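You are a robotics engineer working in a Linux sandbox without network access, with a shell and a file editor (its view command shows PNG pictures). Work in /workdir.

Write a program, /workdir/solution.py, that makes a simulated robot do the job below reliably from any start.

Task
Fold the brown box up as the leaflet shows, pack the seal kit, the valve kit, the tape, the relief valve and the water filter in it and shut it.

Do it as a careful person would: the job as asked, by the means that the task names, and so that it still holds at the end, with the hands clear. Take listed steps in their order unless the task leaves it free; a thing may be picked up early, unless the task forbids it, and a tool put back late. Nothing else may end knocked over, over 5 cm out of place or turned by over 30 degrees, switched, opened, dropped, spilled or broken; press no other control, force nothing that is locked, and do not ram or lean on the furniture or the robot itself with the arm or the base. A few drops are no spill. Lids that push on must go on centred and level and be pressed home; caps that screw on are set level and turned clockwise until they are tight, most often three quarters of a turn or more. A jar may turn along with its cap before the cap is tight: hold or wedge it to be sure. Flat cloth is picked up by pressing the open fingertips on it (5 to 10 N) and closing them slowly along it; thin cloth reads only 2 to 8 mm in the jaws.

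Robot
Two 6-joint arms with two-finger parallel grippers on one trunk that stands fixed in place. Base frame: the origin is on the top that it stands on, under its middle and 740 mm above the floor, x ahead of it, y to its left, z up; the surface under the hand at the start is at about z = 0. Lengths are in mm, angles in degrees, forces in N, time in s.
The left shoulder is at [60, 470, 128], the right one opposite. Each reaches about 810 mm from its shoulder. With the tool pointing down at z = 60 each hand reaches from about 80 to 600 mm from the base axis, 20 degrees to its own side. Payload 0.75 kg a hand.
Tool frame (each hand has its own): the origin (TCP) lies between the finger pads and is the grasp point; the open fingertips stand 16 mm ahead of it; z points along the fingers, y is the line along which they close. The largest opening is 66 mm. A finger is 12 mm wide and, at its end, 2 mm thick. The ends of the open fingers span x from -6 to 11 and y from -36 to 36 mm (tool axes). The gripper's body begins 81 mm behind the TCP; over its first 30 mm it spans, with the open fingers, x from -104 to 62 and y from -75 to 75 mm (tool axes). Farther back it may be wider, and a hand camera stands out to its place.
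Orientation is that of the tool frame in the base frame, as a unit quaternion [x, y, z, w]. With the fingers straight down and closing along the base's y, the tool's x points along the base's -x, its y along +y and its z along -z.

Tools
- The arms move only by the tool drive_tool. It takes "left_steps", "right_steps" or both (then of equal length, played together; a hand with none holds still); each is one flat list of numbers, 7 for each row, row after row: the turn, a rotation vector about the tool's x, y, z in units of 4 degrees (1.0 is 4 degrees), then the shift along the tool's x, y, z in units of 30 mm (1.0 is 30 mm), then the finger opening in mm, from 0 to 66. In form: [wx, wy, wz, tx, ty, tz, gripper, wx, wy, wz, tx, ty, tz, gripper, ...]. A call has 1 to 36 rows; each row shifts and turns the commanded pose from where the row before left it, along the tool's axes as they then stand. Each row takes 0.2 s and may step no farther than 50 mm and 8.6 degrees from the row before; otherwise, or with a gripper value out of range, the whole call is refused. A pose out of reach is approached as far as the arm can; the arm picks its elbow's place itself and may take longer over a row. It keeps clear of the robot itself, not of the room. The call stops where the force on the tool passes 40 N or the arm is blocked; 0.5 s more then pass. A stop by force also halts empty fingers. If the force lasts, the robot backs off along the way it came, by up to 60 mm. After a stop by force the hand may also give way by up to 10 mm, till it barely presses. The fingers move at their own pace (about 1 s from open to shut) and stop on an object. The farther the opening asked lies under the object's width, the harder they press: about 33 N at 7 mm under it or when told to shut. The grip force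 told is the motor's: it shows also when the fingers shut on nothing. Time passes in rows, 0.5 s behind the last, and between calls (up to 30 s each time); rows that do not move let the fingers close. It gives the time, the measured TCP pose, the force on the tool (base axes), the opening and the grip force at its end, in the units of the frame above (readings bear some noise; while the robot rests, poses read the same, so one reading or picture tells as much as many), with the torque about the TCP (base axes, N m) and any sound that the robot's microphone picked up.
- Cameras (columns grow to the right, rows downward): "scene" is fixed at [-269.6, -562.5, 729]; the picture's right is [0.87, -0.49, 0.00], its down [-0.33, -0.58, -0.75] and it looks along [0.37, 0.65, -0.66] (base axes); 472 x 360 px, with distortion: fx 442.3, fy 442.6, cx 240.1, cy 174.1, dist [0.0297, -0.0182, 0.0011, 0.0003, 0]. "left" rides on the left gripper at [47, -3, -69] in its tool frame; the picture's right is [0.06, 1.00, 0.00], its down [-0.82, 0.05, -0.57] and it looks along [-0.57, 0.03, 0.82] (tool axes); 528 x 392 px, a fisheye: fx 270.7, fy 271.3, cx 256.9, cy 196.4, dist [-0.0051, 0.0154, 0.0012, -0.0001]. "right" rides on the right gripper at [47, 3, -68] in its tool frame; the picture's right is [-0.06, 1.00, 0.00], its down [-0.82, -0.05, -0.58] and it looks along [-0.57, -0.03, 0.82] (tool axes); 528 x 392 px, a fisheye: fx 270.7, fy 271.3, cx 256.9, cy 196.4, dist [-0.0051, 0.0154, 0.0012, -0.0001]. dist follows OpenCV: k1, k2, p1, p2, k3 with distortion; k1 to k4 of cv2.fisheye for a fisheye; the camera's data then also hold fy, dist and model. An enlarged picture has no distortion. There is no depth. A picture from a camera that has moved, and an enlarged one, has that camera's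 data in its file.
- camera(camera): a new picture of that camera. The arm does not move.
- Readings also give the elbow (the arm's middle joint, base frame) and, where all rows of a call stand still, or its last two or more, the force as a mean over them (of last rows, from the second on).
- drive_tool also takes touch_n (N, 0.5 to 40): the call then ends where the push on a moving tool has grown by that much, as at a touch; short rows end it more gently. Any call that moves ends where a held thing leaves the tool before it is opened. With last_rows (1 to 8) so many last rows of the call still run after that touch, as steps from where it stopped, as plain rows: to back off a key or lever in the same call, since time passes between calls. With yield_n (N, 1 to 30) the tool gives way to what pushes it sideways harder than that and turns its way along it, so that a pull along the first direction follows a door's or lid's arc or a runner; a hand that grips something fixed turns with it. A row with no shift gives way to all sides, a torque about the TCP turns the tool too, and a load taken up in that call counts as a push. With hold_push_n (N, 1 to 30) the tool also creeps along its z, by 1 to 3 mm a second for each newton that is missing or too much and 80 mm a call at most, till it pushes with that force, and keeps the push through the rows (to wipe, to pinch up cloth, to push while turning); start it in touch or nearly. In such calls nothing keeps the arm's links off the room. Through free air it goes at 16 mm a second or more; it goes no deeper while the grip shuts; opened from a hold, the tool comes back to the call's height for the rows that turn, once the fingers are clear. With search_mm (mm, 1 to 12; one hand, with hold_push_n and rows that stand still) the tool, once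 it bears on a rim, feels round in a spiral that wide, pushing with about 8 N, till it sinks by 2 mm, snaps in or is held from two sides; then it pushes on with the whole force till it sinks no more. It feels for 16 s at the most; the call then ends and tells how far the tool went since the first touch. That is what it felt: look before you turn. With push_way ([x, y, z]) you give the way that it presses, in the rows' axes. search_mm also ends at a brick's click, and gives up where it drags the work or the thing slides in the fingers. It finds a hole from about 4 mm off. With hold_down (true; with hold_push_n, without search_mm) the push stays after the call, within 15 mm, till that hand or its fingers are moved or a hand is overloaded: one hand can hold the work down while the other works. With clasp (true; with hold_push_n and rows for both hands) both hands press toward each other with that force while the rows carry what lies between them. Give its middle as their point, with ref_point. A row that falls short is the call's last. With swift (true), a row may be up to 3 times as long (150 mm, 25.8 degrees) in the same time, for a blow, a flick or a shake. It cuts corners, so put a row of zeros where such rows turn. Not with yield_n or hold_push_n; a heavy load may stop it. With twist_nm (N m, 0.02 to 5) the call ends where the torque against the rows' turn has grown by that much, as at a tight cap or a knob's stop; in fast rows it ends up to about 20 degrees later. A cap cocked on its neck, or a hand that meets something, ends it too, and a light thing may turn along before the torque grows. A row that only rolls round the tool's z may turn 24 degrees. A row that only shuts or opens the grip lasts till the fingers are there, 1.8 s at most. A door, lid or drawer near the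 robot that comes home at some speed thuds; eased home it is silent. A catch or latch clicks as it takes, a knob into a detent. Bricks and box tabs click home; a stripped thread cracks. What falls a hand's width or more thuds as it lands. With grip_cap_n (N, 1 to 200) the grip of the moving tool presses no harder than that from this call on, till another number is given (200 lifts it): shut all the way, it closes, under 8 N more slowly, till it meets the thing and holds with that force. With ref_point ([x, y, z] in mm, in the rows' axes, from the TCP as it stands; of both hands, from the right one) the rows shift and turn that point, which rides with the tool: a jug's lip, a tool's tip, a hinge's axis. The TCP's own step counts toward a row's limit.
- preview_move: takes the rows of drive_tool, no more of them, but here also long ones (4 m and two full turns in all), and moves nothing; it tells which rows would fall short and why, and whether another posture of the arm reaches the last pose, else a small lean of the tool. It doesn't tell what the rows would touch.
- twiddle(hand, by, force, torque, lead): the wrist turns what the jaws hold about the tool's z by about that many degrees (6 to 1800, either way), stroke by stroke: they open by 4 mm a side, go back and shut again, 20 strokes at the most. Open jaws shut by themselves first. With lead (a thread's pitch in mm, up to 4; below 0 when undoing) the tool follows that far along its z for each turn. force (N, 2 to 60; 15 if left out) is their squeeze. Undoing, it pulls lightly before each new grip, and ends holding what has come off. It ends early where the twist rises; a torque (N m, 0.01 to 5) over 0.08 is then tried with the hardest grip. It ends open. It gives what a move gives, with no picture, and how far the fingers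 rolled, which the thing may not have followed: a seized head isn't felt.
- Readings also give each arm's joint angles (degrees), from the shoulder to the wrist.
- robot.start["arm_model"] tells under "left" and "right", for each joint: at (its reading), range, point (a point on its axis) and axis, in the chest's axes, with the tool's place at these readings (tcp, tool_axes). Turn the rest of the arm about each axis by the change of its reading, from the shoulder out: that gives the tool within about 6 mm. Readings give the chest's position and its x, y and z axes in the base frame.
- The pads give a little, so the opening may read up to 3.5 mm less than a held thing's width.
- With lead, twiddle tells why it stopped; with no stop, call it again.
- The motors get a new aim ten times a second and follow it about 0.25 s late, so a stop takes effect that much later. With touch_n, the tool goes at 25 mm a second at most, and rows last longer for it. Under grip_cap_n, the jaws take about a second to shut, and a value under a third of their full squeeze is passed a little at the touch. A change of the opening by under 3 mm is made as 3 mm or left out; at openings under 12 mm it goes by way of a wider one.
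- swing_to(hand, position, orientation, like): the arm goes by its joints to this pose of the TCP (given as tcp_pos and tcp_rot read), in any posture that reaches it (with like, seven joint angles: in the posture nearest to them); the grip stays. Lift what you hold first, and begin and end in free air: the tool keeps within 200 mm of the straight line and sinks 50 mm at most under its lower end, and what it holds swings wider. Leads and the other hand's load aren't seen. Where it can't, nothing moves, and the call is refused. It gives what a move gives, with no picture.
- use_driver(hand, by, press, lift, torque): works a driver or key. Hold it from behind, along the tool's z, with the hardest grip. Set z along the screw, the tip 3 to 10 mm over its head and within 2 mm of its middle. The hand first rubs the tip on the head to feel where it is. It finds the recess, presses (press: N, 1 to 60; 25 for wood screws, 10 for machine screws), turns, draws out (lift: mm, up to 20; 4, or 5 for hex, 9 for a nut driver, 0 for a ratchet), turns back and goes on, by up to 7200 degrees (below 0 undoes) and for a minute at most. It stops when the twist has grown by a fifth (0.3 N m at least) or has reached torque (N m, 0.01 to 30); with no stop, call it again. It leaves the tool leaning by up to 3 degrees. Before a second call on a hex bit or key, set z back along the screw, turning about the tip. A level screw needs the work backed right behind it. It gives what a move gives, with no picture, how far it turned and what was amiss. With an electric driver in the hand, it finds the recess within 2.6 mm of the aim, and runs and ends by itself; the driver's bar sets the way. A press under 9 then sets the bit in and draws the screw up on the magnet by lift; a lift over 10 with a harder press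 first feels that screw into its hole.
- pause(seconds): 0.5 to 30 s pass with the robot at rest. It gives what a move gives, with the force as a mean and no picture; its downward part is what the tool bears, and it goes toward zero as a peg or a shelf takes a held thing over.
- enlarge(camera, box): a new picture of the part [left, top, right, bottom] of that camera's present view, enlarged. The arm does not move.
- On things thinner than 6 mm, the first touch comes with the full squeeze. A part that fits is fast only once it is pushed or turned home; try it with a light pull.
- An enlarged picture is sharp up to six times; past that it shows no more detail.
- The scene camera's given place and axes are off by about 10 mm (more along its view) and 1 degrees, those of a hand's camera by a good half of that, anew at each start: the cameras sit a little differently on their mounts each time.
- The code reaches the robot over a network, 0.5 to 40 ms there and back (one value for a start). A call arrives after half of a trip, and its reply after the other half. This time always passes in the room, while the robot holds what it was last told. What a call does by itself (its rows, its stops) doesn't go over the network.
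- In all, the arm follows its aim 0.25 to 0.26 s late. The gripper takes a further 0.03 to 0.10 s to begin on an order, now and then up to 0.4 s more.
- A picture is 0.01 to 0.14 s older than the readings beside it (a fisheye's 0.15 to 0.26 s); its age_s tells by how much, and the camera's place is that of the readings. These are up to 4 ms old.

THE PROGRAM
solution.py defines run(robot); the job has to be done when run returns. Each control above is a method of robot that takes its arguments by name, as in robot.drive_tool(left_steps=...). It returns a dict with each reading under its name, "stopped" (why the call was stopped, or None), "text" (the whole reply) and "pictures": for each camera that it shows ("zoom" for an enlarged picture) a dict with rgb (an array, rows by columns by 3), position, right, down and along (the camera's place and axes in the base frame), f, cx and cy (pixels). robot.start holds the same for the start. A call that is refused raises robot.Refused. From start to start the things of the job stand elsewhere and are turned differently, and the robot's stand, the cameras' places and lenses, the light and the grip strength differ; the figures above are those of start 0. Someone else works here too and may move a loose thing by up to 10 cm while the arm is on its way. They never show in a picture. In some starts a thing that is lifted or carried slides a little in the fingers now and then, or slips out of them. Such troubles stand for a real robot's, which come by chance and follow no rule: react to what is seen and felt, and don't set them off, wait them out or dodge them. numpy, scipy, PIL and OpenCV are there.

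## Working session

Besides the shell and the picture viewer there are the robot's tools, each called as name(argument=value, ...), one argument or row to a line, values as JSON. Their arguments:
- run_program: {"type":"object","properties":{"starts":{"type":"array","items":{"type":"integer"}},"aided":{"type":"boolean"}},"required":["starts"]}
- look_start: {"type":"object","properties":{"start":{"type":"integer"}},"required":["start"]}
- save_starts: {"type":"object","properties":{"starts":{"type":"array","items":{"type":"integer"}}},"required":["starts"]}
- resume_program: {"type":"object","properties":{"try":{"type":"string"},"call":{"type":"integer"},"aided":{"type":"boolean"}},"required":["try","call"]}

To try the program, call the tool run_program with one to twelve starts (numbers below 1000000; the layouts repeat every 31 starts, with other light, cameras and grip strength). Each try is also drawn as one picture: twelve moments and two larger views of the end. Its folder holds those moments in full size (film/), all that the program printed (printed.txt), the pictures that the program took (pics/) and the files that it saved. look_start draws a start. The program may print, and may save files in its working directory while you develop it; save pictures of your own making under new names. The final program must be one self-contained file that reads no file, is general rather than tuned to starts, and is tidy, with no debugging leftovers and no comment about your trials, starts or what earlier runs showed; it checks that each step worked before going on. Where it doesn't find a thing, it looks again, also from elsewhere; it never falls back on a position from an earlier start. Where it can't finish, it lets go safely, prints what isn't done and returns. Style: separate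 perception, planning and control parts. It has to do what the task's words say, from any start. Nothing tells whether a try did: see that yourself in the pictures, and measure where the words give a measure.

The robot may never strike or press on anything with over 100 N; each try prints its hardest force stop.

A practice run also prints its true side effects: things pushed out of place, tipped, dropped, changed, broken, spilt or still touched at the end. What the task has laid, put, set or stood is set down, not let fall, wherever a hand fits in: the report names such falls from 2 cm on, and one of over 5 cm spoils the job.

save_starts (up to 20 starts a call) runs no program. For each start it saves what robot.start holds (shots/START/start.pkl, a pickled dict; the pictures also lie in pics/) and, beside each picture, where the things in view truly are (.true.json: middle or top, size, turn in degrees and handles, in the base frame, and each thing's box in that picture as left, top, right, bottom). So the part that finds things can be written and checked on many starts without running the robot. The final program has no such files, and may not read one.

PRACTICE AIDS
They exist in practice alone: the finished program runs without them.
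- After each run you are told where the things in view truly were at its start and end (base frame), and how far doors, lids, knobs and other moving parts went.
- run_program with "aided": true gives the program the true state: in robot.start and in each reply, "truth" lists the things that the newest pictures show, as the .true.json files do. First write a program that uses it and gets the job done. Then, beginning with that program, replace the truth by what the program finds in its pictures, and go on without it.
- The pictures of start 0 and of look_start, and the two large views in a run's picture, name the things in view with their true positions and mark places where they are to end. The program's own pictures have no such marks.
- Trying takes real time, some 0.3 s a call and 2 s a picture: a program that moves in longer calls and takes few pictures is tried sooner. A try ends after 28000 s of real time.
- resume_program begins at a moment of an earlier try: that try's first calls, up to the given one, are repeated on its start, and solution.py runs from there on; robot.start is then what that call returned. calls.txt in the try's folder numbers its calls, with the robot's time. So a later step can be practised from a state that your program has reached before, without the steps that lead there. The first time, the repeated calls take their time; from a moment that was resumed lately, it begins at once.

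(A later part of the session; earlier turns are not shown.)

```bash
cd /workdir && for s in 105 109 143 49 221 236 245; do echo "## $s"; grep -E "^(push|lift|TROUBLE|meas.* (rs|ls|front) )" runs/061_start$s/out.txt | cut -c1-120 | grep -v "back wall does" | head -$([ $s = 105 ] && echo 0 || echo 24); done
```

```text
## 105
## 109
push   #37 r (-157.7 10.7 -9.1) e(2.0 -4.3 -7.1) F(-30 -14 -11) g66 [192 -58 170] 
lift   #38 r (-113.8 4.7 26.2) e(29.4 -10.3 -11.9) F(-9 -11 -2) g66 [193 -59 169] ls=78
meas #43 t84 [-0.3  1.3  0.7] ls 37/37
meas #56 t103 [-0.6  1.6  0.7] ls 90/93
push   #81 r (156.0 0.8 1.7) e(-3.8 0.8 0.2) F(21 -5 -1) g66 [176 -216 -179] rfe=1 ls=93 lbe=-38 lfe=-38
lift   #82 r (137.3 0.6 42.2) e(-5.9 0.6 0.6) F(10 1 3) g66 [176 -216 -179] rs=50 rfe=1 ls=93 lbe~-38 lfe=-38
meas #87 t143 [0.5 2.  0.3] rs 21/21
meas #100 t162 [0.4 0.9 0.4] rs 92/93
push   #187 l (-0.9 -191.4 1.7) e(-0.9 0.9 0.0) F(4 -33 8) g66 [176 -212 -179] rs=92 rbe=88 rfe=87 ls=92 lbe=90 lfe=90
lift   #188 l (4.9 -152.5 78.3) e(4.9 12.3 2.2) F(1 -11 -2) g66 [176 -212 -179] front=1 rim=-1 inner=-1 rs=92 rbe=88 rfe
meas #193 t341 [-0.6  0.4  0.3] front 1/1
push   #195 l (-0.3 -191.3 1.7) e(-0.3 1.0 -0.0) F(3 -33 11) g66 [176 -213 -179] front=1 rim=-1 inner=-1 rs=92 rbe=88 rf
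lift   #196 l (-0.9 -153.4 77.3) e(-0.9 11.4 1.1) F(1 -14 -2) g66 [176 -213 -179] front=29 rim=22 inner=14 rs=92 rbe=88 
meas #201 t354 [-1.2  0.2  0.3] front 11/7
push   #203 l (1.3 -186.8 24.4) e(1.3 3.6 0.4) F(0 -8 2) g66 [176 -213 -179] front=8 rim=8 inner=3 rs=92 rbe=88 rfe=87 l
lift   #204 l (-0.5 -88.9 120.7) e(-0.5 5.6 7.1) F(3 -16 -3) g66 [176 -213 -179] front=85 rim=15 inner=8 rs=91 rbe=88 rf
meas #209 t365 [-1.4  0.7  0.3] front 46/39
meas #238 t398 [-0.6  0.7  0.1] front 46/39
## 143
push   #39 l (154.7 -16.1 1.6) e(-5.1 -1.1 1.5) F(21 -4 -2) g66 [86 186 1] rs=2
lift   #40 l (135.1 -15.5 42.0) e(-8.2 -0.5 1.8) F(13 -6 4) g66 [85 185 1] rs=51
meas #45 t85 [-0.6  0.4  0.7] rs 46/22
meas #58 t103 [-0.7  0.3  0.6] rs 17/22
meas #71 t124 [-0.8  0.4  0.6] rs 91/92
push   #97 l (-154.8 -12.5 2.0) e(4.9 2.5 0.2) F(-20 -5 -3) g66 [155 206 0] rs=91 rbe=-34 rfe=-34 lbe=1
lift   #98 l (-137.2 -12.4 41.3) e(6.0 2.6 -0.5) F(-9 2 -0) g66 [155 206 0] rs=91 rbe=-34 rfe=-34 ls=48 lbe=1
meas #103 t166 [0.2 0.6 0.2] ls 20/20
meas #116 t186 [ 0.  -0.4  0.2] ls 103/92
push   #218 r (-0.1 -191.0 1.3) e(-0.1 1.2 0.2) F(-3 -26 8) g66 [171 189 -1] rs~92 rbe=92 rfe=90 ls=92 lbe=89 lfe=85
lift   #219 r (0.4 -156.1 74.5) e(0.4 8.7 -1.2) F(-1 -14 -1) g66 [172 190 -1] front=28 rim=23 inner=12 rs~92 rbe=92 rfe=
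meas #224 t384 [-1.9  0.4  0.7] front 10/6
push   #226 r (1.8 -189.0 20.7) e(1.8 1.9 0.3) F(-0 -9 5) g66 [172 190 -1] front=7 rim=8 rs~92 rbe=92 rfe=90 ls=90 lbe=8
lift   #227 r (2.2 -88.9 116.9) e(2.2 5.6 3.6) F(-2 -13 -1) g66 [172 190 -1] front=84 rim=15 inner=5 rs=92 rbe=92 rfe=90
meas #232 t395 [-2.   0.1  0.6] front 45/39
meas #261 t429 [0.1 1.5 0.7] front 43/38
## 49
TROUBLE #44 stopped in row 4 (left hand): the arm was blocked (hand on something outside); the command | play < work < l
meas #54 t120 [-0.5 -0.5 -0.2] rs 0/0
TROUBLE #65 a move fell short | play < play < work < lift_edge < fold_side [60 176 -20] 
meas #75 t141 [-0.3 -1.  -0.8] rs 1/0
push   #86 l (153.1 17.7 2.4) e(-6.7 2.7 0.7) F(22 -2 -2) g66 [45 179 -19] 
TROUBLE #88 stopped in row 3 (left hand): the arm was blocked (hand on something outside); the command | play < play < w
meas #98 t164 [-0.1 -0.6 -0.5] rs 1/1
push   #108 l (157.7 17.8 2.1) e(-2.1 2.8 0.4) F(22 -1 -2) g66 [42 182 -19] rs=1
lift   #110 l (137.7 20.5 31.3) e(-5.5 5.5 -9.6) F(18 -4 -2) g65 [40 183 -18] rs=48
meas #115 t183 [ 0.6 -1.5 -0.4] rs 22/21
meas #128 t203 [ 0.8 -0.7 -0.5] rs 93/92
push   #158 l (-157.7 -13.1 1.7) e(2.1 1.9 0.2) F(-22 -4 -4) g66 [145 203 -4] rs=92 rbe=-36 rfe=-36
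lift   #159 l (-123.0 -12.7 37.8) e(20.3 2.3 -3.9) F(-0 -1 -4) g66 [142 203 -3] rs=92 rbe=-36 rfe=-36 ls=6
meas #164 t258 [ 0.8 -1.8 -0.8] ls 5/6
push   #166 l (-157.6 -15.0 6.3) e(2.0 -0.0 0.1) F(-22 -4 -2) g66 [143 203 -4] rs=92 rbe=-36 rfe=-36 ls=6
lift   #167 l (-129.6 -14.5 39.0) e(13.7 0.5 -2.5) F(-5 -2 -4) g66 [144 202 -4] rs=92 rbe=-36 rfe=-36 ls=60
meas #172 t268 [ 0.2 -0.8 -0.1] ls 27/27
meas #185 t288 [-0.2 -0.9 -0.1] ls 94/93
push   #286 r (1.0 -190.2 3.8) e(1.0 2.0 0.8) F(-2 -23 8) g66 [167 189 -1] rs~92 rbe=91 rfe=88 ls=92 lbe=89 lfe=86
lift   #287 r (-3.4 -155.6 79.0) e(-3.4 9.2 1.5) F(-2 -10 -2) g66 [168 189 -1] front=1 rs~92 rbe=91 rfe=88 ls=92 lbe=89 
meas #292 t485 [ 0.9 -0.   0. ] front -0/1
push   #294 r (0.9 -190.0 3.9) e(0.9 2.2 0.9) F(-1 -17 7) g66 [168 189 -1] front=1 rs~92 rbe=91 rfe=88 ls=92 lbe=89 lfe=
lift   #295 r (-4.1 -156.6 77.0) e(-4.1 8.2 -0.4) F(-2 -10 -2) g66 [168 189 -1] front=1 rs~92 rbe=91 rfe=88 ls=92 lbe=89
meas #300 t498 [ 1.1 -0.   0.1] front -0/1
## 221
push   #40 l (155.1 16.8 3.3) e(-4.7 1.8 0.5) F(21 -4 -3) g66 [52 181 7] 
lift   #41 l (122.5 16.5 38.7) e(-20.7 1.5 -4.3) F(1 1 -5) g66 [62 182 7] 
meas #46 t95 [-0.1  0.  -0.1] rs 0/0
push   #48 l (153.6 16.9 3.4) e(-6.2 1.9 0.3) F(20 -3 -1) g66 [56 181 8] 
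lift   #49 l (122.7 16.6 39.0) e(-20.5 1.6 -4.1) F(1 0 -5) g66 [56 181 9] rs=2
meas #54 t106 [ 0.4 -0.1 -0.6] rs 2/2
push   #56 l (155.5 16.3 5.0) e(-4.3 1.3 0.3) F(20 -5 -1) g66 [53 180 10] rs=3
lift   #57 l (136.4 16.2 40.9) e(-6.8 1.2 -2.1) F(9 0 -1) g66 [51 180 10] rs=49
meas #62 t116 [-0.5 -0.4 -0.1] rs 19/21
meas #75 t136 [-0.1 -0.6 -0.1] rs 94/93
push   #100 l (-155.3 -14.3 1.7) e(4.4 0.7 0.5) F(-20 -4 1) g66 [176 208 0] front=1 rs=93 rbe~-38 rfe=-38
lift   #101 l (-135.0 -13.1 39.8) e(8.2 1.9 -1.5) F(-7 -0 -1) g66 [180 209 0] front=1 rs=93 rbe~-38 rfe=-38 ls=50
meas #106 t178 [-2.8 -1.3  0.1] ls 28/21
meas #119 t197 [-2.4 -0.8  0.2] ls 95/92
push   #205 r (0.4 -191.7 1.5) e(0.4 0.6 0.0) F(-3 -24 11) g66 [176 208 2] rs=91 rbe=91 rfe=88 ls~92 lbe=90 lfe=87
TROUBLE #206 stopped in row 15 (left hand): the force on the tool passed its limit at 40 N (the reading | play < work < 
meas #216 t379 [ 0.2 -1.  -0.6] front 2/1
push   #226 r (1.2 -192.0 1.4) e(1.2 0.2 -0.2) F(-4 -28 9) g66 [176 206 2] front=1 rim=-1 rs=91 rbe=91 rfe=88 ls~92 lbe=
lift   #227 r (-1.9 -154.3 76.0) e(-1.9 10.5 -0.0) F(-3 -11 -2) g66 [176 206 2] front=1 rim=-1 inner=-1 rs=91 rbe=91 rfe
meas #232 t400 [-1.8 -1.2  0.2] front 2/1
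push   #234 r (2.9 -191.1 1.5) e(2.9 1.2 0.2) F(-4 -29 10) g66 [176 207 2] front=1 rim=-1 inner=-1 rs=91 rbe=91 rfe=88 l
lift   #235 r (3.5 -156.6 74.2) e(3.5 8.2 -1.6) F(-1 -12 -3) g66 [176 207 2] front=34 rim=13 inner=10 rs=91 rbe=91 rfe=8
meas #240 t414 [-1.5 -1.2  0.2] front 10/10
push   #242 r (3.9 -188.7 20.8) e(3.9 2.2 0.2) F(-2 -9 4) g66 [176 207 2] front=11 rim=2 rs=91 rbe=91 rfe=88 ls~92 lbe=9
## 236
push   #39 l (157.7 -16.4 0.8) e(-2.1 -1.4 0.9) F(25 -5 -4) g66 [89 186 1] rs=1
lift   #40 l (138.6 -16.2 41.7) e(-4.6 -1.2 1.7) F(13 -4 5) g66 [88 186 1] rs=51
meas #45 t82 [ 0.2 -0.5  0.7] rs 20/21
meas #58 t102 [0.3 0.1 0.6] rs 92/93
push   #84 l (-153.9 -14.0 1.8) e(5.9 1.0 0.2) F(-20 -5 -3) g66 [156 209 1] rs=93 rbe=-37 rfe=-37 lbe=1
lift   #85 l (-135.7 -14.0 41.4) e(7.6 1.0 -0.3) F(-9 2 1) g66 [157 209 1] rs=93 rbe=-37 rfe=-37 ls=49 lbe=1
meas #90 t144 [-0.7  0.3  0. ] ls 21/20
meas #103 t164 [-0.5  0.5  0.1] ls 93/92
push   #193 r (-0.4 -191.3 1.1) e(-0.4 1.0 0.1) F(-4 -29 8) g66 [152 210 2] rs=92 rbe=91 rfe=90 ls~91 lbe=90 lfe=89
lift   #194 r (-4.5 -151.3 75.9) e(-4.5 13.5 0.4) F(-2 -10 -2) g66 [152 211 2] rim=6 inner=-2 rs=92 rbe=91 rfe=90 ls~91 
meas #199 t346 [-0.4  0.2  0.5] front 2/0
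push   #201 r (-0.2 -190.4 1.0) e(-0.2 1.8 -0.2) F(-3 -27 9) g66 [152 211 2] rim=6 inner=-2 rs=92 rbe=91 rfe=90 ls~91 lb
lift   #202 r (-0.7 -154.7 73.6) e(-0.7 10.1 -2.0) F(0 -13 -2) g66 [152 211 2] front=30 rim=23 inner=9 rs=92 rbe=91 rfe=
meas #207 t359 [-1.5  0.9  0.3] front 13/8
push   #209 r (2.7 -187.0 26.4) e(2.7 2.8 0.1) F(-2 -12 6) g66 [152 212 2] front=10 rim=10 rs=92 rbe=91 rfe=90 ls~91 lbe
lift   #210 r (0.6 -90.4 115.9) e(0.6 4.1 2.8) F(-3 -16 -3) g66 [151 212 2] front=87 rim=16 inner=4 rs=92 rbe=91 rfe=90 
meas #215 t371 [-0.7 -0.1  0.3] front 46/40
meas #244 t404 [0.5 0.6 0.5] front 46/40
## 245
push   #47 l (154.5 16.8 2.9) e(-5.3 1.8 0.9) F(22 -4 -3) g66 [39 183 -4] rs=1
lift   #48 l (120.7 14.4 39.4) e(-22.6 -0.6 -2.7) F(2 -2 -2) g66 [44 184 -3] rs=2
meas #53 t132 [-0.3  0.6 -0.4] rs 1/2
push   #55 l (154.4 17.4 4.3) e(-5.4 2.4 1.6) F(22 -3 -2) g66 [40 184 -2] rs=4
lift   #56 l (131.3 16.3 41.5) e(-11.9 1.3 -0.6) F(9 -3 -0) g66 [38 184 -2] rs=54
meas #61 t143 [-0.8  0.4 -0.1] rs 22/23
meas #74 t163 [-0.9  0.1 -0. ] rs 92/93
push   #102 l (-158.5 -0.2 1.6) e(1.2 -0.2 1.0) F(-18 -2 -4) g66 [169 213 3] rs=93 rbe~-38 rfe=-38 ls=1
lift   #103 l (-127.4 2.0 37.9) e(15.8 2.0 -2.9) F(-1 1 -5) g66 [157 215 3] rs=93 rbe~-38 rfe=-38 ls=6
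meas #108 t215 [-0.2 -0.8  0. ] ls 5/6
push   #110 l (-157.9 -1.3 5.9) e(1.7 -1.3 0.5) F(-20 -3 -1) g66 [159 215 3] rs=93 rbe~-38 rfe=-38 ls=6
lift   #111 l (-138.8 -1.1 40.1) e(4.5 -1.1 -0.7) F(-8 0 -1) g66 [159 215 3] rs=93 rbe~-38 rfe=-38 ls=52
meas #116 t226 [-1.1 -0.6 -0.3] ls 22/22
meas #129 t245 [ 0.   0.9 -0.2] ls 99/92
push   #219 r (-0.4 -191.4 0.9) e(-0.4 0.9 0.0) F(-4 -31 10) g66 [159 213 4] rs=91 rbe=91 rfe=89 ls~92 lbe=90 lfe=88
lift   #220 r (-5.8 -153.3 75.8) e(-5.8 11.5 0.4) F(-3 -12 -2) g66 [160 213 4] front=1 rim=-1 inner=-1 rs=91 rbe=91 rfe=
meas #225 t422 [-1.   0.3 -0.4] front -0/1
push   #227 r (-0.4 -190.9 0.9) e(-0.4 1.3 -0.0) F(-5 -28 11) g66 [160 213 4] front=1 rim=-1 inner=-1 rs=91 rbe=90 rfe=8
lift   #228 r (-6.9 -153.3 77.3) e(-6.9 11.5 1.9) F(-2 -11 -1) g66 [160 213 4] rim=5 inner=-2 rs=91 rbe=90 rfe=89 ls~92 
meas #233 t435 [-1.1  0.3 -0.4] front -0/0
push   #235 r (-0.3 -190.1 0.9) e(-0.3 2.2 -0.0) F(-4 -29 9) g66 [160 214 4] rim=5 inner=-2 rs=91 rbe=90 rfe=89 ls~92 lb
lift   #236 r (-0.4 -155.5 74.8) e(-0.4 9.3 -0.6) F(-2 -14 -2) g66 [160 214 4] front=31 rim=21 inner=10 rs=91 rbe=90 rfe
meas #241 t448 [-2.  -0.1 -0.6] front 12/8
push   #243 r (-2.0 -187.9 24.8) e(-2.0 2.1 0.0) F(-1 -10 3) g66 [160 214 4] front=10 rim=8 rs=91 rbe=90 rfe=89 ls~92 lb
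```

```bash
cd /workdir && sed -n '/^class Aim/,$p' src/e_planning.py
```

```text
class Aim:
    """The tool's point `contact` is to be at `point`, pushing with `force`; gap None keeps the grip.

    `box` is how the box stands by then, where the hand changes that.
    """
    point: np.ndarray
    tool: np.ndarray
    gap: float = None
    force: np.ndarray = field(default_factory=ZERO.copy)
    contact: np.ndarray = field(default_factory=TIP.copy)
    speed: float = None
    box: Box = None

    @property
    def tcp(self):
        return self.point - self.tool @ self.contact

    def moved(self, shift, **changes):
        """The same aim shifted, and without force or speed of its own unless they are given."""
        return replace(self, **{"point": self.point + shift, "force": ZERO, "speed": None, **changes})

    def backed(self, by, **changes):
        """The same aim drawn back along the fingers."""
        return self.moved(-by * self.tool[:, 2], **changes)


def posture(roll, lean=0.0, toward=0.0):
    """The downward tool, rolled about the vertical, its fingers then leant toward a bearing."""
    return turn(turn(Z, toward) @ -Y, lean) @ turn(Z, roll) @ DOWN


def segment_distance(points, start, end):
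    share = np.clip((points - start) @ (end - start) / ((end - start) ** 2).sum(), 0, 1)
    return np.linalg.norm(points - start - share[..., None] * (end - start), axis=-1)


def mast_distance(points):
    return np.minimum(segment_distance(points, vec(0, 0, 60), vec(-170, 0, 700)) - 36,
                      np.maximum(np.hypot(points[..., 0], points[..., 1]) - 48, points[..., 2] - 55))


@dataclass
class Room:
    """What stands on the table, as far as it is known."""
    shoulders: list
    box: Box
    leaflet: Placed = None
    board: Placed = None
    doubt: float = 0.0      # how far leaflet and board may be from where they are taken to be

    def distance(self, points):
        """Distance from everything that must not be touched: camera mast, leaflet and spares."""
        return np.minimum(self.things_distance(points), mast_distance(points))

    def holds(self, place):
        """Whether a place lies within the walls of the box."""
        return (np.abs(self.box.local(place.at(0, 0, 0))[:2]) < (95, 72)).all()

    def level(self, place):
        """The height of what a thing at this place lies on."""
        on_board = (np.abs(self.board.local(place.at(0, 0, 0))) < BOARD).all()
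        return CARD if self.holds(place) else BOARD[2] * on_board

    def things_distance(self, points):
        nearest = np.full(points.shape[:-1], 1e3)
        if self.leaflet:
            local = self.leaflet.local(points)
            face = (local - vec(0, -LEAFLET[1], 0)) @ unit(vec(0, -LEAFLET[2], LEAFLET[1] + LEAFLET_TOP))
            nearest = np.minimum(nearest, np.maximum(block_distance(local, LEAFLET * vec(-1, -1, 0), LEAFLET), face))
        for size in (BOARD, LOAD) if self.board else ():
            nearest = np.minimum(nearest, block_distance(self.board.local(points), size * vec(-1, -1, 0), size))
        return nearest - self.doubt

    def plinth_distance(self, points):
        """Distance from the arms' own turrets and base plates."""
        nearest = np.full(points.shape[:-1], 1e3)
        for shoulder in self.shoulders:
            local = points - shoulder * vec(1, 1, 0)
            nearest = np.minimum.reduce([
                nearest, segment_distance(local, ZERO, shoulder * Z) - 66, np.linalg.norm(points - shoulder, axis=-1) - 86,
                np.maximum(np.hypot(local[..., 0], local[..., 1]) - 108, local[..., 2] - 20),
                block_distance(local, vec(-200, -55, 0), vec(0, 55, 65))])
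        return nearest


class Planner:
    """Finds postures and ways for one arm among the things on the table and the other arm."""

    def __init__(self, arm, room, other_balls=None):
        self.arm, self.room, self.other_balls = arm, room, other_balls

    def clearance(self, q, gap, box=None, spared=None):
        """Free space round the arm for each row of joint angles.

        With `spared`, the fingers are at work: they may touch the table and all panels but those.
        """
        centres, radii = self.arm.balls(np.atleast_2d(q), gap)
        box, fingers = box or self.room.box, 2 * len(FINGER_BALLS)
        free = np.minimum(centres[..., 2], box.distance(centres))
        if spared is not None:
            free[:, :fingers] = box.distance(centres[:, :fingers], spared) + 8
        free = np.minimum.reduce([free, self.room.distance(centres), mast_distance(self.arm.as_read(centres)) - 3])
        free[:, :-LINK_BALLS] = np.minimum(free, self.room.plinth_distance(centres))[:, :-LINK_BALLS]
        if self.other_balls:
            between = cdist(centres.reshape(-1, 3), self.other_balls[0]) - self.other_balls[1]
            free = np.minimum(free, between.min(1).reshape(free.shape) - 5)
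        return (free - radii).min(1)

    def ease(self, q):
        """For each row of joint angles, a penalty for awkward joints, in mm of free space."""
        room = self.arm.kinematics.room(q)
        awkward = np.maximum(12 - room, 0) + np.maximum(30 - q[:, 4], 0) + np.maximum(50 - q[:, 2], 0)
        return np.where((room < 2) | (q[:, 4] < 12), -100.0, -0.2 * awkward - 0.01 * np.abs(q[:, 3]))

    def assess(self, motions, boxes, spared=()):
        """For motions of equally many aims: their merits, and the balls that the arm sweeps."""
        count = len(motions[0])
        q = self.arm.joints_for([aim for motion in motions for aim in motion])
        merits = self.ease(q).reshape(-1, count).min(1)
        q = q.reshape(-1, count, 6)
        merits -= 100 * (np.abs(np.diff(q, axis=1)).max((1, 2), initial=0) > 120)
        merits -= 0.01 * np.abs(q[:, 0] - self.arm.q).sum(1)
        free, swept = np.full(len(motions), AMPLE), []
        for k, aim in enumerate(motions[0]):
            gap = self.arm.gap if aim.gap is None else aim.gap
            for box in [aim.box] if aim.box else boxes:
                free = np.minimum(free, self.clearance(q[:, k], gap, box, spared))
            swept.append(self.arm.balls(q[:, k], gap))
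        return merits + free, np.concatenate([c for c, _ in swept], 1), np.concatenate([r for _, r in swept])

    def route(self, goal, gap):
        """Joint angles to pass through on a free way to the goal, or None."""
        start = self.arm.q
        if self.clearance(goal, gap)[0] < -3:
            return None
        needed = min(25.0, self.clearance([start, goal], gap).min() - 2)
        ways = [[start, goal]]
        lifts = (0, 40, 90, 160, 240)
        for before, after in itertools.product(lifts, lifts):
            ways.append([start, self.raised(start, before), self.raised(goal, after), goal])
        for _ in range(150):
            between = np.array([self.raised(start, RANDOM.uniform(0, 120)), self.raised((start + goal) / 2, 120),
                                self.raised(goal, RANDOM.uniform(0, 120))])
            between += RANDOM.normal(size=(3, 6)) * np.outer((0.2, 1, 0.2), (20, 25, 25, 15, 25, 30))
            ways.append([start, *between, goal])
        ways.sort(key=lambda way: np.linalg.norm(np.diff(way, axis=0) * vec(1, 1, 1, .3, .4, .2), axis=1).sum())
        best, most = None, -np.inf
        for way in ways:
            q = np.vstack([np.linspace(a, b, 2 + int(np.abs((b - a) * vec(1, 1, 1, .5, .5, .3)).max() / 2.5))
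                           for a, b in zip(way, way[1:])])
            if self.arm.kinematics.room(q).min() < min(0, self.arm.kinematics.room(start)):
                continue
            if self.clearance(q[::5], gap).min() > most and self.clearance(q, gap).min() > most:
                best, most = way, self.clearance(q, gap).min()
                if most >= needed:
                    break
        return best if most >= min(needed, 4) else None

    def raised(self, q, height):
        """The same wrist angles with the wrist so much higher."""
        tcp, tool = self.arm.kinematics.forward(q)
        higher = self.arm.kinematics.inverse(tcp + height * Z, tool, q)
        if self.arm.kinematics.room(higher) > 2 and higher[4] > 12:
            return higher
        return q - vec(0, height / 10, 0, 0, 0, 0)

    def lookouts(self, targets, distances, count):
        """Free postures from which the hand's camera sees one of the targets."""
        place, axes = self.arm.mount
        gaze = axes @ unit(vec(0, -0.3, 1))     # above the fingers, which fill the picture's foot
        aims = []
        for _ in range(count):
            target = targets[RANDOM.integers(len(targets))]
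            away = target - self.arm.kinematics.shoulder
            bearing = atan2(away[1], away[0])
            tool = posture(bearing + RANDOM.uniform(-110, 110), RANDOM.uniform(0, 50),
                           bearing + RANDOM.uniform(-130, 130))
            aims.append(Aim(target, tool, contact=place + RANDOM.uniform(*distances) * gaze))
        q = self.arm.joints_for(aims)
        steep = np.array([(aim.tool @ gaze)[2] < -0.6 for aim in aims])
        q = q[steep & (self.arm.kinematics.room(q) > 10) & (q[:, 4] > 22) & (np.abs(q[:, 3]) < 70)]
        if not len(q) or self.clearance(q, OPEN).max() <= 35:
            raise Trouble(f"the {self.arm.hand} hand has nowhere to look from")
        return q[self.clearance(q, OPEN) > 35]


def spread_out(postures, count):
    """So many of the postures as unlike each other as can be, in the order of their roll."""
    scaled = postures * vec(2, 2, 2, 1.5, 1.5, 0.5)
    chosen = [np.linalg.norm(scaled - scaled.mean(0), axis=1).argmin()]
    while len(chosen) < min(count, len(postures)):
        chosen.append(cdist(scaled, scaled[chosen]).min(1).argmax())
    return sorted(postures[chosen], key=lambda q: q[5])


def best_pair(first, second):
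    """Merit and indices of the best motions of two arms that keep clear of each other."""
    (merits, centres, radii), (other_merits, other_centres, other_radii) = first, second
    others = np.argsort(-other_merits)[:300]
    best = -np.inf, 0, 0
    for index in np.argsort(-merits)[:12]:
        apart = (cdist(other_centres[others].reshape(-1, 3), centres[index]) - radii).min(1)
        apart = np.minimum((apart.reshape(len(others), -1) - other_radii).min(1) - 5, AMPLE)
        parts = np.array([np.full(len(others), merits[index]), other_merits[others], apart])
        total = parts.min(0) + 0.3 * (parts.mean(0) - parts.min(0))
        best = max(best, (total.max(), index, others[total.argmax()]))
    note("pair", round(best[0], 1), round(merits[best[1]], 1), round(other_merits[best[2]], 1))
    return best


def facing(fingers, closing):
    """The tool whose fingers point one way and close along another."""
    return np.column_stack([np.cross(closing, fingers), closing, fingers])


def across(box, panel, lean, side):
    """The tool that closes across a panel's crease, its fingers leaning toward the box's middle."""
    outward = box.axes @ vec(*PANELS[panel].outward, 0)
    return facing(-Z * cos(lean) - outward * sin(lean), side * (outward * cos(lean) - Z * sin(lean)))


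def pressing_aims(box, spots, shoulder):
    """Ways to press the base down with both open fingertips at one of the spots."""
    aims = []
    for spot, lean, aside, roll in itertools.product(spots, (10, 22, 34, 46), range(-75, 76, 25), (0, 180)):
        point = box.point("base", spot) + 4.75 * sin(lean) * Z
        toward = atan2(*(point - shoulder)[1::-1]) + aside
        aims.append(Aim(point, posture(toward + roll, lean, toward), OPEN))
    return aims


def lever(crease, spot):
    return (spot - PANELS[crease].spot(0, 0)) @ vec(*PANELS[crease].outward, 0)


def lifting_aims(box, crease, panel, along, side, angle, squeeze, lean=12):
    """One open finger is set on the table at a panel's edge, pressed against it and taken up with it."""
    edge = PANELS[panel].spot(PANELS[panel].width(along), along)
    start, outward = box.point(panel, edge), box.axes @ vec(*PANELS[panel].outward, 0)
    contact = TIP + side * OPEN / 2 * Y + start[2] / cos(lean + 6) * vec(0, 0.1 * side, -1)
    down = Aim(start, across(box, panel, lean, side), OPEN, -7 * Z - squeeze[0] * outward, contact, 10)
    aims = [down.moved((6 + start[2] * sin(lean + 6)) * outward, force=-10 * Z, speed=15), down]
    for bend in np.linspace(0, angle - box.angles[crease], 9)[1:]:
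        bent = box.folded({crease: box.angles[crease] + bend})
        out, inner = bent.directions(panel)
        force = (min(1, bend / 20) * 0.8 * PANELS[crease].moment / lever(crease, edge) * inner
                 - np.interp(bend, (5, angle - box.angles[crease]), squeeze) * out)
        aims.append(replace(down, point=bent.point(panel, edge), force=force, speed=15 + 2 * start[2]))
    return aims


def pushing_aim(box, panel, along, side, lean, gap, force, overlap=14):
    """The back of a finger behind a panel's free edge."""
    out, inner = box.directions(panel)
    edge, tool = box.point(panel, PANELS[panel].spot(PANELS[panel].width(along), along)), across(box, panel, lean, side)
    back = -tool[:, 2] * cos(22) - side * tool[:, 1] * sin(22)
    up = back if back @ inner > 0 else out
    overlap = min(overlap, (edge[2] - 1) / max(up[2], 0.01))
    return Aim(edge - overlap * up, tool, gap, force, TIP - (gap / 2 + 1.3) * side * Y, box=box)


def folding_aims(box, panel, along, side, angle):
    """Shut fingers take a panel from where it stands round to the angle."""
    start, push, aims = box.angles[panel], PANELS[panel].moment / (PANELS[panel].width(along) - 10), []
    for now in np.linspace(start, angle, 10):
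        bent = box.folded({panel: now})
        out, inner = bent.directions(panel)
        force = push * ((min(1, (now - start) / 25) + max(0, now - 135) / 16) * inner - max(0, 1.6 - now / 50) * out)
        aims.append(pushing_aim(bent, panel, along, side, min(22, 11 + now / 6), 0.0, force))
    return aims


def rolling_aims(box, side):
    """One finger pushes the front wall up and takes the inner wall over and down; the other closes in behind."""
    aims = []
    for share in np.linspace(0, 1, 6):
        bent = box.folded({"front": box.angles["front"] * (1 - share) + 86 * share})
        aims.append(pushing_aim(bent, "inner", 0, side, 14, min(OPEN, 20 + 80 * share), 2 * share * bent.directions("inner")[1]))
    for bend in range(155, int(max(14, min(box.angles["rim"] + box.angles["inner"], 120))), -10)[::-1]:
        rim = min(max(bend / 2, bend - 13), 96)
        bent = box.folded({"front": 88, "rim": rim, "inner": bend - rim})
        gap = min(OPEN, box.local(bent.point("inner", PANELS["inner"].spot(42, 0)))[1] + 92 + (155 - bend) / 3)
        force = (np.interp(bend, (15, 75, 115, 155), (3, 6, 9, 7)) * bent.directions("inner")[1]
                 + np.interp(bend, (75, 115, 155), (-3, 0, -4)) * Z)
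        aims.append(pushing_aim(bent, "inner", 0, side, 14 - bend / 13, gap, force, min(14, 20 - bend / 13)))
    return aims


def latching_aim(box, side, lean):
    """The fingers squeeze the double wall. As they lean further, they lift its tabs across the base."""
    return Aim(box.at(0, -75, 14), across(box, "front", lean, side), 0.0)


def pinching_aims(box, panel, spots, inward, leans=(0, -15, 15, -30, 30)):
    """Ways to take a panel between the fingertips at one of the spots, coming in along `inward`."""
    rotation = box.frames[panel][0]
    return [Aim(box.point(panel, spot + CARD / 2 * Z), rotation @ facing(turn(Z, lean) @ inward, side * Z), 26.0)
            for spot, lean, side in itertools.product(spots, leans, (1, -1))]


def carried(aim, box, there, panel="base"):
    """The aim of a hand that holds a panel, once the box has got there."""
    (rotation, shift), (new_rotation, new_shift) = box.frames[panel], there.frames[panel]
    change = new_rotation @ rotation.T
    return Aim(change @ (aim.point - shift) + new_shift, change @ aim.tool, contact=aim.contact, box=there)


def passing(box, angles, count):
    """So many stages of the box on its way to these angles, from how it stands on."""
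    return [box.folded({name: box.angles[name] + share * (angle - box.angles[name]) for name, angle in angles.items()})
            for share in np.linspace(0, 1, count)]


def creasing_aims(box, wing, side):
    """The fingers come down beside a raised wing, sweep it inward astride the lid and squeeze it nearly flat."""
    out = PANELS[wing].outward[0]
    aims = [Aim(box.point("lid", vec(out * x, 255, z)), box.frames["lid"][0] @ facing(turn(Z, -lean * out) @ -Y, side * Z),
                gap, -push * out * box.axes @ X, speed=20 if push else 60)
            for x, z, lean, gap, push in ((143, 7, 1, 44, 0), (125, 7, 8, 44, 0), (92, 8, 8, 44, 4),
                                          (90, 7, 8, 22, 3), (89, 3, 8, 5, 2))]
    return [aims[0].backed(32)] + aims


def drawing_aims(box, along, index, bend):
    """The flap of the rocked box is pinched, bent up a little, and drawn round the back crease as the box comes level.

    The pull keeps the lid's own crease straight.
    """
    start = box.folded({"flap": bend})
    grip = pinching_aims(start, "flap", [vec(along, 312, 0)], -Y, (0, -20, 20, -40, 40))[index]
    stages = passing(start, {"back": 88, "lid": box.angles["lid"] + 12, "flap": -8}, 10)
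    aims = [carried(grip, start, there.tipped(-box.tip * level, "front"), "flap")
            for there, level in zip(stages[1:], (0, 0.1, 0.2, 0.4, 0.6, 0.8, 1, 1, 1))]
    return [replace(grip, gap=OPEN)] + [replace(aim, force=4 * aim.box.directions("lid")[0]) for aim in aims]


def lowering_aims(boxes, side, lean, tilt):
    """One finger pushes the lid over from behind. The other comes down behind the back wall and keeps the box there."""
    aims = []
    for box in boxes:
        slope = box.lid_slope
        reach = np.interp(slope, (90, 130, 146, 154, 165, 180), (131, 62, 57, 62, 58, 56))
        force = np.interp(slope, (55, 100), (0, 250)) / reach * box.directions("lid")[1]
        aim = pushing_aim(box, "lid", 0, side, np.interp(slope, (50, 100, 135), (lean, 24, 35)),
                          np.interp(slope, (90, 125), (0, OPEN)), force, 153 - reach)
        aims.append(replace(aim, tool=turn(aim.tool[:, 1], side * tilt) @ aim.tool))
    return aims


def tucking_aims(boxes, tool):
    """The tip of the shut fingers on the flap's outer face."""
    return [Aim(np.maximum(box.point("flap", vec(0, 316, -2)), (-np.inf, -np.inf, 64)), tool, 50.0, box=box,
                force=(box.angles["flap"] - boxes[0].angles["flap"]) / 9 * box.directions("flap")[1]) for box in boxes]


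def taking_aim(place, z, side, gap, shoulder):
    """The hand across a thing's length, its fingertips just off the surface at height z.

    Close to its own shoulder the hand leans away from it.
    """
    away = (place.at(0, 0, 0) - shoulder) * vec(1, 1, 0)
    lean = np.clip((184 - np.linalg.norm(away)) / 1.6, 0, 14)
    tool = turn(np.cross(Z, unit(away)), lean) @ facing(-Z, side * place.axes @ Y)
    return Aim(place.at(0, 0, z + max(4.0, 1 + abs(tool[2, 1]) * gap / 2)), tool, gap)


def footprint(name, place, fingers=0.0):
    """Points over a spare, and so far out to both sides of its middle."""
    length, width, _ = SPARES[name].size
    spots = [(x * length, y * width) for x in np.linspace(-0.5, 0.5, 5) for y in np.linspace(-0.5, 0.5, 4)]
    return np.array([place.at(x, y, 0) for x, y in spots + [(0, side * (width / 2 + fingers)) for side in (1, -1)]])


def wall_room(name, place):
    """How far a spare at this place of the box's frame is out of the way of walls, wings and flap."""
    return -block_distance(footprint(name, place), vec(-96, -66, -99), vec(96, 75, 99)).max()


def free_berth(name, packed):
    """The spare's own berth, or the nearest free place if another one has come to lie there."""
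    def merit(place):
        points = footprint(name, place, 7)
        free = [block_distance(there.local(points), -vec(*SPARES[other].size) / 2, vec(*SPARES[other].size) / 2).min()
                for other, there in packed.items()]
        return min(3, wall_room(name, place), *free) - 0.02 * place.off(own)

    own = SPARES[name].berth
    if merit(own) > 0:
        return own
    return max((Placed(*place) for place in itertools.product(range(-60, 61, 6), range(-40, 49, 6), (0, 90))), key=merit)


def sliding_room(room, box, places, rising):
    """Free space round the box for each row of x, y and yaw.

    Flat card slides under the robot's feet: only the `rising` panels have to be clear of those.
    """
    points = box.local(EDGES.place(box)[0][::4])
    high = np.isin(np.array(list(PANELS))[EDGES.panel[::4]], rising)
    points = np.einsum("nij,pj->npi", turn(Z, places[:, 2]), points) + (places * vec(1, 1, 0))[:, None]
    return np.minimum.reduce([room.things_distance(points).min(1) + 4, room.distance(points[:, high]).min(1),
                              room.plinth_distance(points[:, high]).min(1), np.full(len(places), 14)])


def berth(room, wish, rising):
    """A place near the wished one where the box is clear of things."""
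    place = vec(wish.x, wish.y, wish.yaw)
    best = place
    for step, count in ((vec(5, 5, 2), 7), (vec(1.5, 1.5, 0.5), 3)):
        places = best + step * np.array(list(itertools.product(range(-count, count + 1), repeat=3)))
        free = sliding_room(room, wish, places, rising)
        best = places[(free - 0.15 * np.linalg.norm((places - place) * vec(1, 1, 3), axis=1)).argmax()]
    note("berth", best, round(sliding_room(room, wish, best[None], rising)[0]))
    return replace(wish, x=best[0], y=best[1], yaw=best[2])


def sliding_way(room, goal, rising):
    """The places to slide the box through on the freest way to the goal."""
    start, end = (vec(box.x, box.y, box.yaw) for box in (room.box, goal))
    middles = start + (end - start) * np.array(list(itertools.product((0.5, 0, 1, 1.5), (0.5, 0.1, 0.9), (0.5, 0, 1, 1.5))))
    free = [sliding_room(room, goal, np.r_[np.linspace(start, middle, 8), np.linspace(middle, end, 8)], rising).min()
            for middle in middles]
    middle = middles[np.argmax(np.round(free))]
    note("way", middle, round(max(free)))
    return [replace(goal, x=middle[0], y=middle[1], yaw=middle[2]), goal]
```

```bash
cd /workdir && ls runs | grep -E "^060"; for d in runs/060_*; do echo "## $d"; grep -v -E "^calib|^meas|^pair" $d/out.txt | cut -c1-200 | head -34; done | head -75; ls runs/060_*/ | head -20
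```

```text
060_start100
060_start105
060_start49
## runs/060_start100
ready [-0.8  0.7 -0.5] ('leaflet', array([434.7,  40.6, -90.1])) ('board', array([-2.2, -0.5, -0.1]))
CHECKPOINT cal call 37 t 99.4 [32 149 0] 
CHECKPOINT held call 45 t 114.0 [32 149 0] 
base  z0 0.9 F11 dz -0.8 F-1 a0.0 | z 11.8 slip 0.2 0.2
p18   z0 1.1 F14 dz -0.9 F0 a0.0 | z 13.9 slip 13.8 13.9
p5    z0 0.9 F15 dz -0.8 F-3 a0.1 | z 12.1 slip 0.1 0.1
l0    z0 4.0 F20 dz -3.1 F3 a0.1 | z 6.9 slip 6.8 7.1
l24   z0 1.5 F13 dz -1.4 F2 a0.0 | z 14.0 slip 14.0 14.2
fast  z0 1.0 F15 dz -0.7 F1 a0.0 | z 12.8 slip 12.8 13.0
s27   z0 1.1 F13 dz -0.9 F1 a-0.0 | z 11.1 slip 0.1 0.1
s13   z0 1.0 F14 dz -0.8 F4 a0.1 | z 12.1 slip 11.6 12.6
yaw   z0 0.9 F11 dz -0.9 F2 a0.6 | z 5.6 slip 4.4 4.7
tilt  z0 1.9 F15 dz -1.7 F0 a1.2 | z 4.0 slip 2.9 3.5
l5    z0 0.7 F14 dz -0.3 F5 a1.2 | z 10.0 slip -0.6 -0.6
base  z0 0.9 F15 dz -0.7 F-1 a1.1 | z 11.9 slip -0.9 -0.8
p18   z0 1.0 F13 dz -0.8 F3 a1.1 | z 11.5 slip -0.8 -0.9
p5    z0 0.8 F15 dz -0.6 F-3 a1.2 | z 10.7 slip -0.6 -0.6
  ! ['left hand out of reach, approached as far as the arm can: row 4 (row 4: the arm would meet the other arm; short by 8.0 mm and 1.0 degrees)']
EXC play:1442 < work:1789 < exp:2427 < run:2351 <run_path>.Trouble: a move fell short
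real 264 cpu 16 [22 144 6] rs=1
## runs/060_start105
ready [6.9 1.  0.2] ('leaflet', array([ 8.3,  3. , -0.5])) ('board', array([8.1, 1.8, 0.8]))
CHECKPOINT cal call 37 t 87.5 [67 179 26] 
CHECKPOINT held call 44 t 97.0 [67 179 26] 
base  z0 0.3 F12 dz 0.1 F-1 a0.0 | z 12.4 slip 0.6 13.4
p18   z0 0.3 F16 dz -0.1 F2 a0.1 | z 10.7 slip 0.3 0.6
p5    z0 0.4 F16 dz -0.1 F-1 a0.1 | z 11.6 slip 0.2 0.1
l0    z0 3.0 F19 dz -2.8 F-2 a0.2 | z 12.0 slip 11.8 12.0
l24   z0 0.8 F11 dz -0.4 F2 a0.2 | z 13.0 slip 0.2 15.5
fast  z0 0.1 F13 dz 0.3 F-1 a0.0 | z 11.0 slip 0.5 0.5
s27   z0 0.6 F13 dz -0.5 F8 a0.2 | z 10.5 slip 0.1 0.1
s13   z0 0.2 F13 dz 0.2 F1 a0.0 | z 12.9 slip 12.8 13.1
yaw   z0 0.4 F12 dz -0.2 F2 a0.2 | z 10.9 slip -0.3 -0.2
tilt  z0 1.6 F15 dz -1.5 F6 a0.4 | z 11.8 slip -0.4 -0.4
l5    z0 0.2 F12 dz 0.1 F7 a0.4 | z 11.3 slip -0.1 -0.1
base  z0 0.4 F11 dz -0.3 F1 a0.3 | z 11.7 slip 0.1 0.1
p18   z0 0.5 F10 dz -0.5 F0 a0.2 | z 11.4 slip -0.1 -0.1
p5    z0 0.3 F9 dz -0.1 F0 a0.2 | z 11.8 slip 0.1 0.2
l0    z0 2.8 F20 dz -0.4 F-1 a0.6 | z 13.4 slip 12.8 13.1
l24   z0 0.8 F8 dz -0.6 F-1 a0.6 | z 12.1 slip 0.2 14.1
fast  z0 0.5 F12 dz -0.2 F2 a0.0 | z 12.5 slip 6.9 14.0
s27   z0 0.3 F13 dz 0.1 F4 a-0.0 | z 10.5 slip 0.3 0.4
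s13   z0 0.4 F15 dz -0.0 F0 a0.1 | z 13.2 slip 12.4 12.7
yaw   z0 0.4 F18 dz 0.1 F8 a0.7 | z 10.2 slip -0.6 -0.7
tilt  z0 1.2 F16 dz -0.8 F0 a0.7 | z 11.0 slip -0.2 -0.1
l5    z0 0.1 F13 dz 0.2 F15 a0.8 | z 10.1 slip -0.4 -0.5
real 354 cpu 14 [56 159 33] front=1 rs=1
## runs/060_start49
ready [-1.3  0.3  0.4] ('leaflet', array([-2.1,  1.5,  0.6])) ('board', array([  0.5,   1.1, 180.3]))
CHECKPOINT cal call 35 t 93.5 [60 172 -20] 
CHECKPOINT held call 43 t 108.2 [60 171 -20] 
base  z0 0.7 F10 dz -0.5 F-3 a0.1 | z 11.9 slip 11.8 11.9
p18   z0 0.7 F12 dz -0.3 F2 a0.2 | z 12.7 slip 0.3 0.3
p5    z0 0.9 F12 dz 1.3 F-2 a2.4 | z 13.1 slip -0.1 -0.1
l0    z0 3.4 F20 dz -3.1 F1 a0.2 | z 3.4 slip 3.4 3.7
l24   z0 1.1 F12 dz -0.8 F0 a0.0 | z 13.3 slip 13.1 13.2
fast  z0 0.7 F14 dz -0.2 F2 a0.2 | z 12.1 slip 0.2 0.2
s27   z0 0.6 F14 dz -0.2 F0 a0.2 | z 12.2 slip 0.4 0.3
s13   z0 0.9 F14 dz -0.7 F3 a0.2 | z 9.9 slip 9.1 9.5
yaw   z0 0.8 F15 dz -0.8 F2 a0.9 | z 2.4 slip 1.5 1.9
tilt  z0 1.6 F12 dz -1.3 F5 a0.9 | z 4.2 slip 3.3 3.8
l5    z0 0.4 F15 dz -0.2 F2 a0.9 | z 3.4 slip 2.5 3.1
base  z0 0.8 F13 dz -0.7 F-3 a0.9 | z 11.0 slip -0.5 -0.4
p18   z0 0.9 F12 dz -0.6 F3 a1.3 | z 9.8 slip -1.2 -0.8
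p5    z0 0.8 F14 dz -0.7 F-3 a1.3 | z 10.0 slip -0.9 -0.9
l0    z0 3.2 F21 dz -2.8 F1 a0.1 | z 2.7 slip 2.7 3.5
l24   z0 0.9 F14 dz -0.2 F3 a0.1 | z 12.2 slip 11.9 12.1
fast  z0 0.6 F13 dz -0.2 F3 a0.3 | z 11.1 slip 0.3 0.3
  ! ['left hand out of reach, approached as far as the arm can: row 2 (row 2: the arm would meet the other arm; short by 6.0 mm and 1.0 degrees)']
EXC play:1442 < work:1789 < exp:2432 < run:2351 <run_path>.Trouble: a move fell short
real 310 cpu 16 [45 173 -14] 
runs/060_start100/:
calls.txt
film
film.png
log.pkl
out.txt
pics
printed.txt
solution.py

runs/060_start105/:
calls.txt
film
film.png
log.pkl
out.txt
pics
printed.txt
solution.py
```

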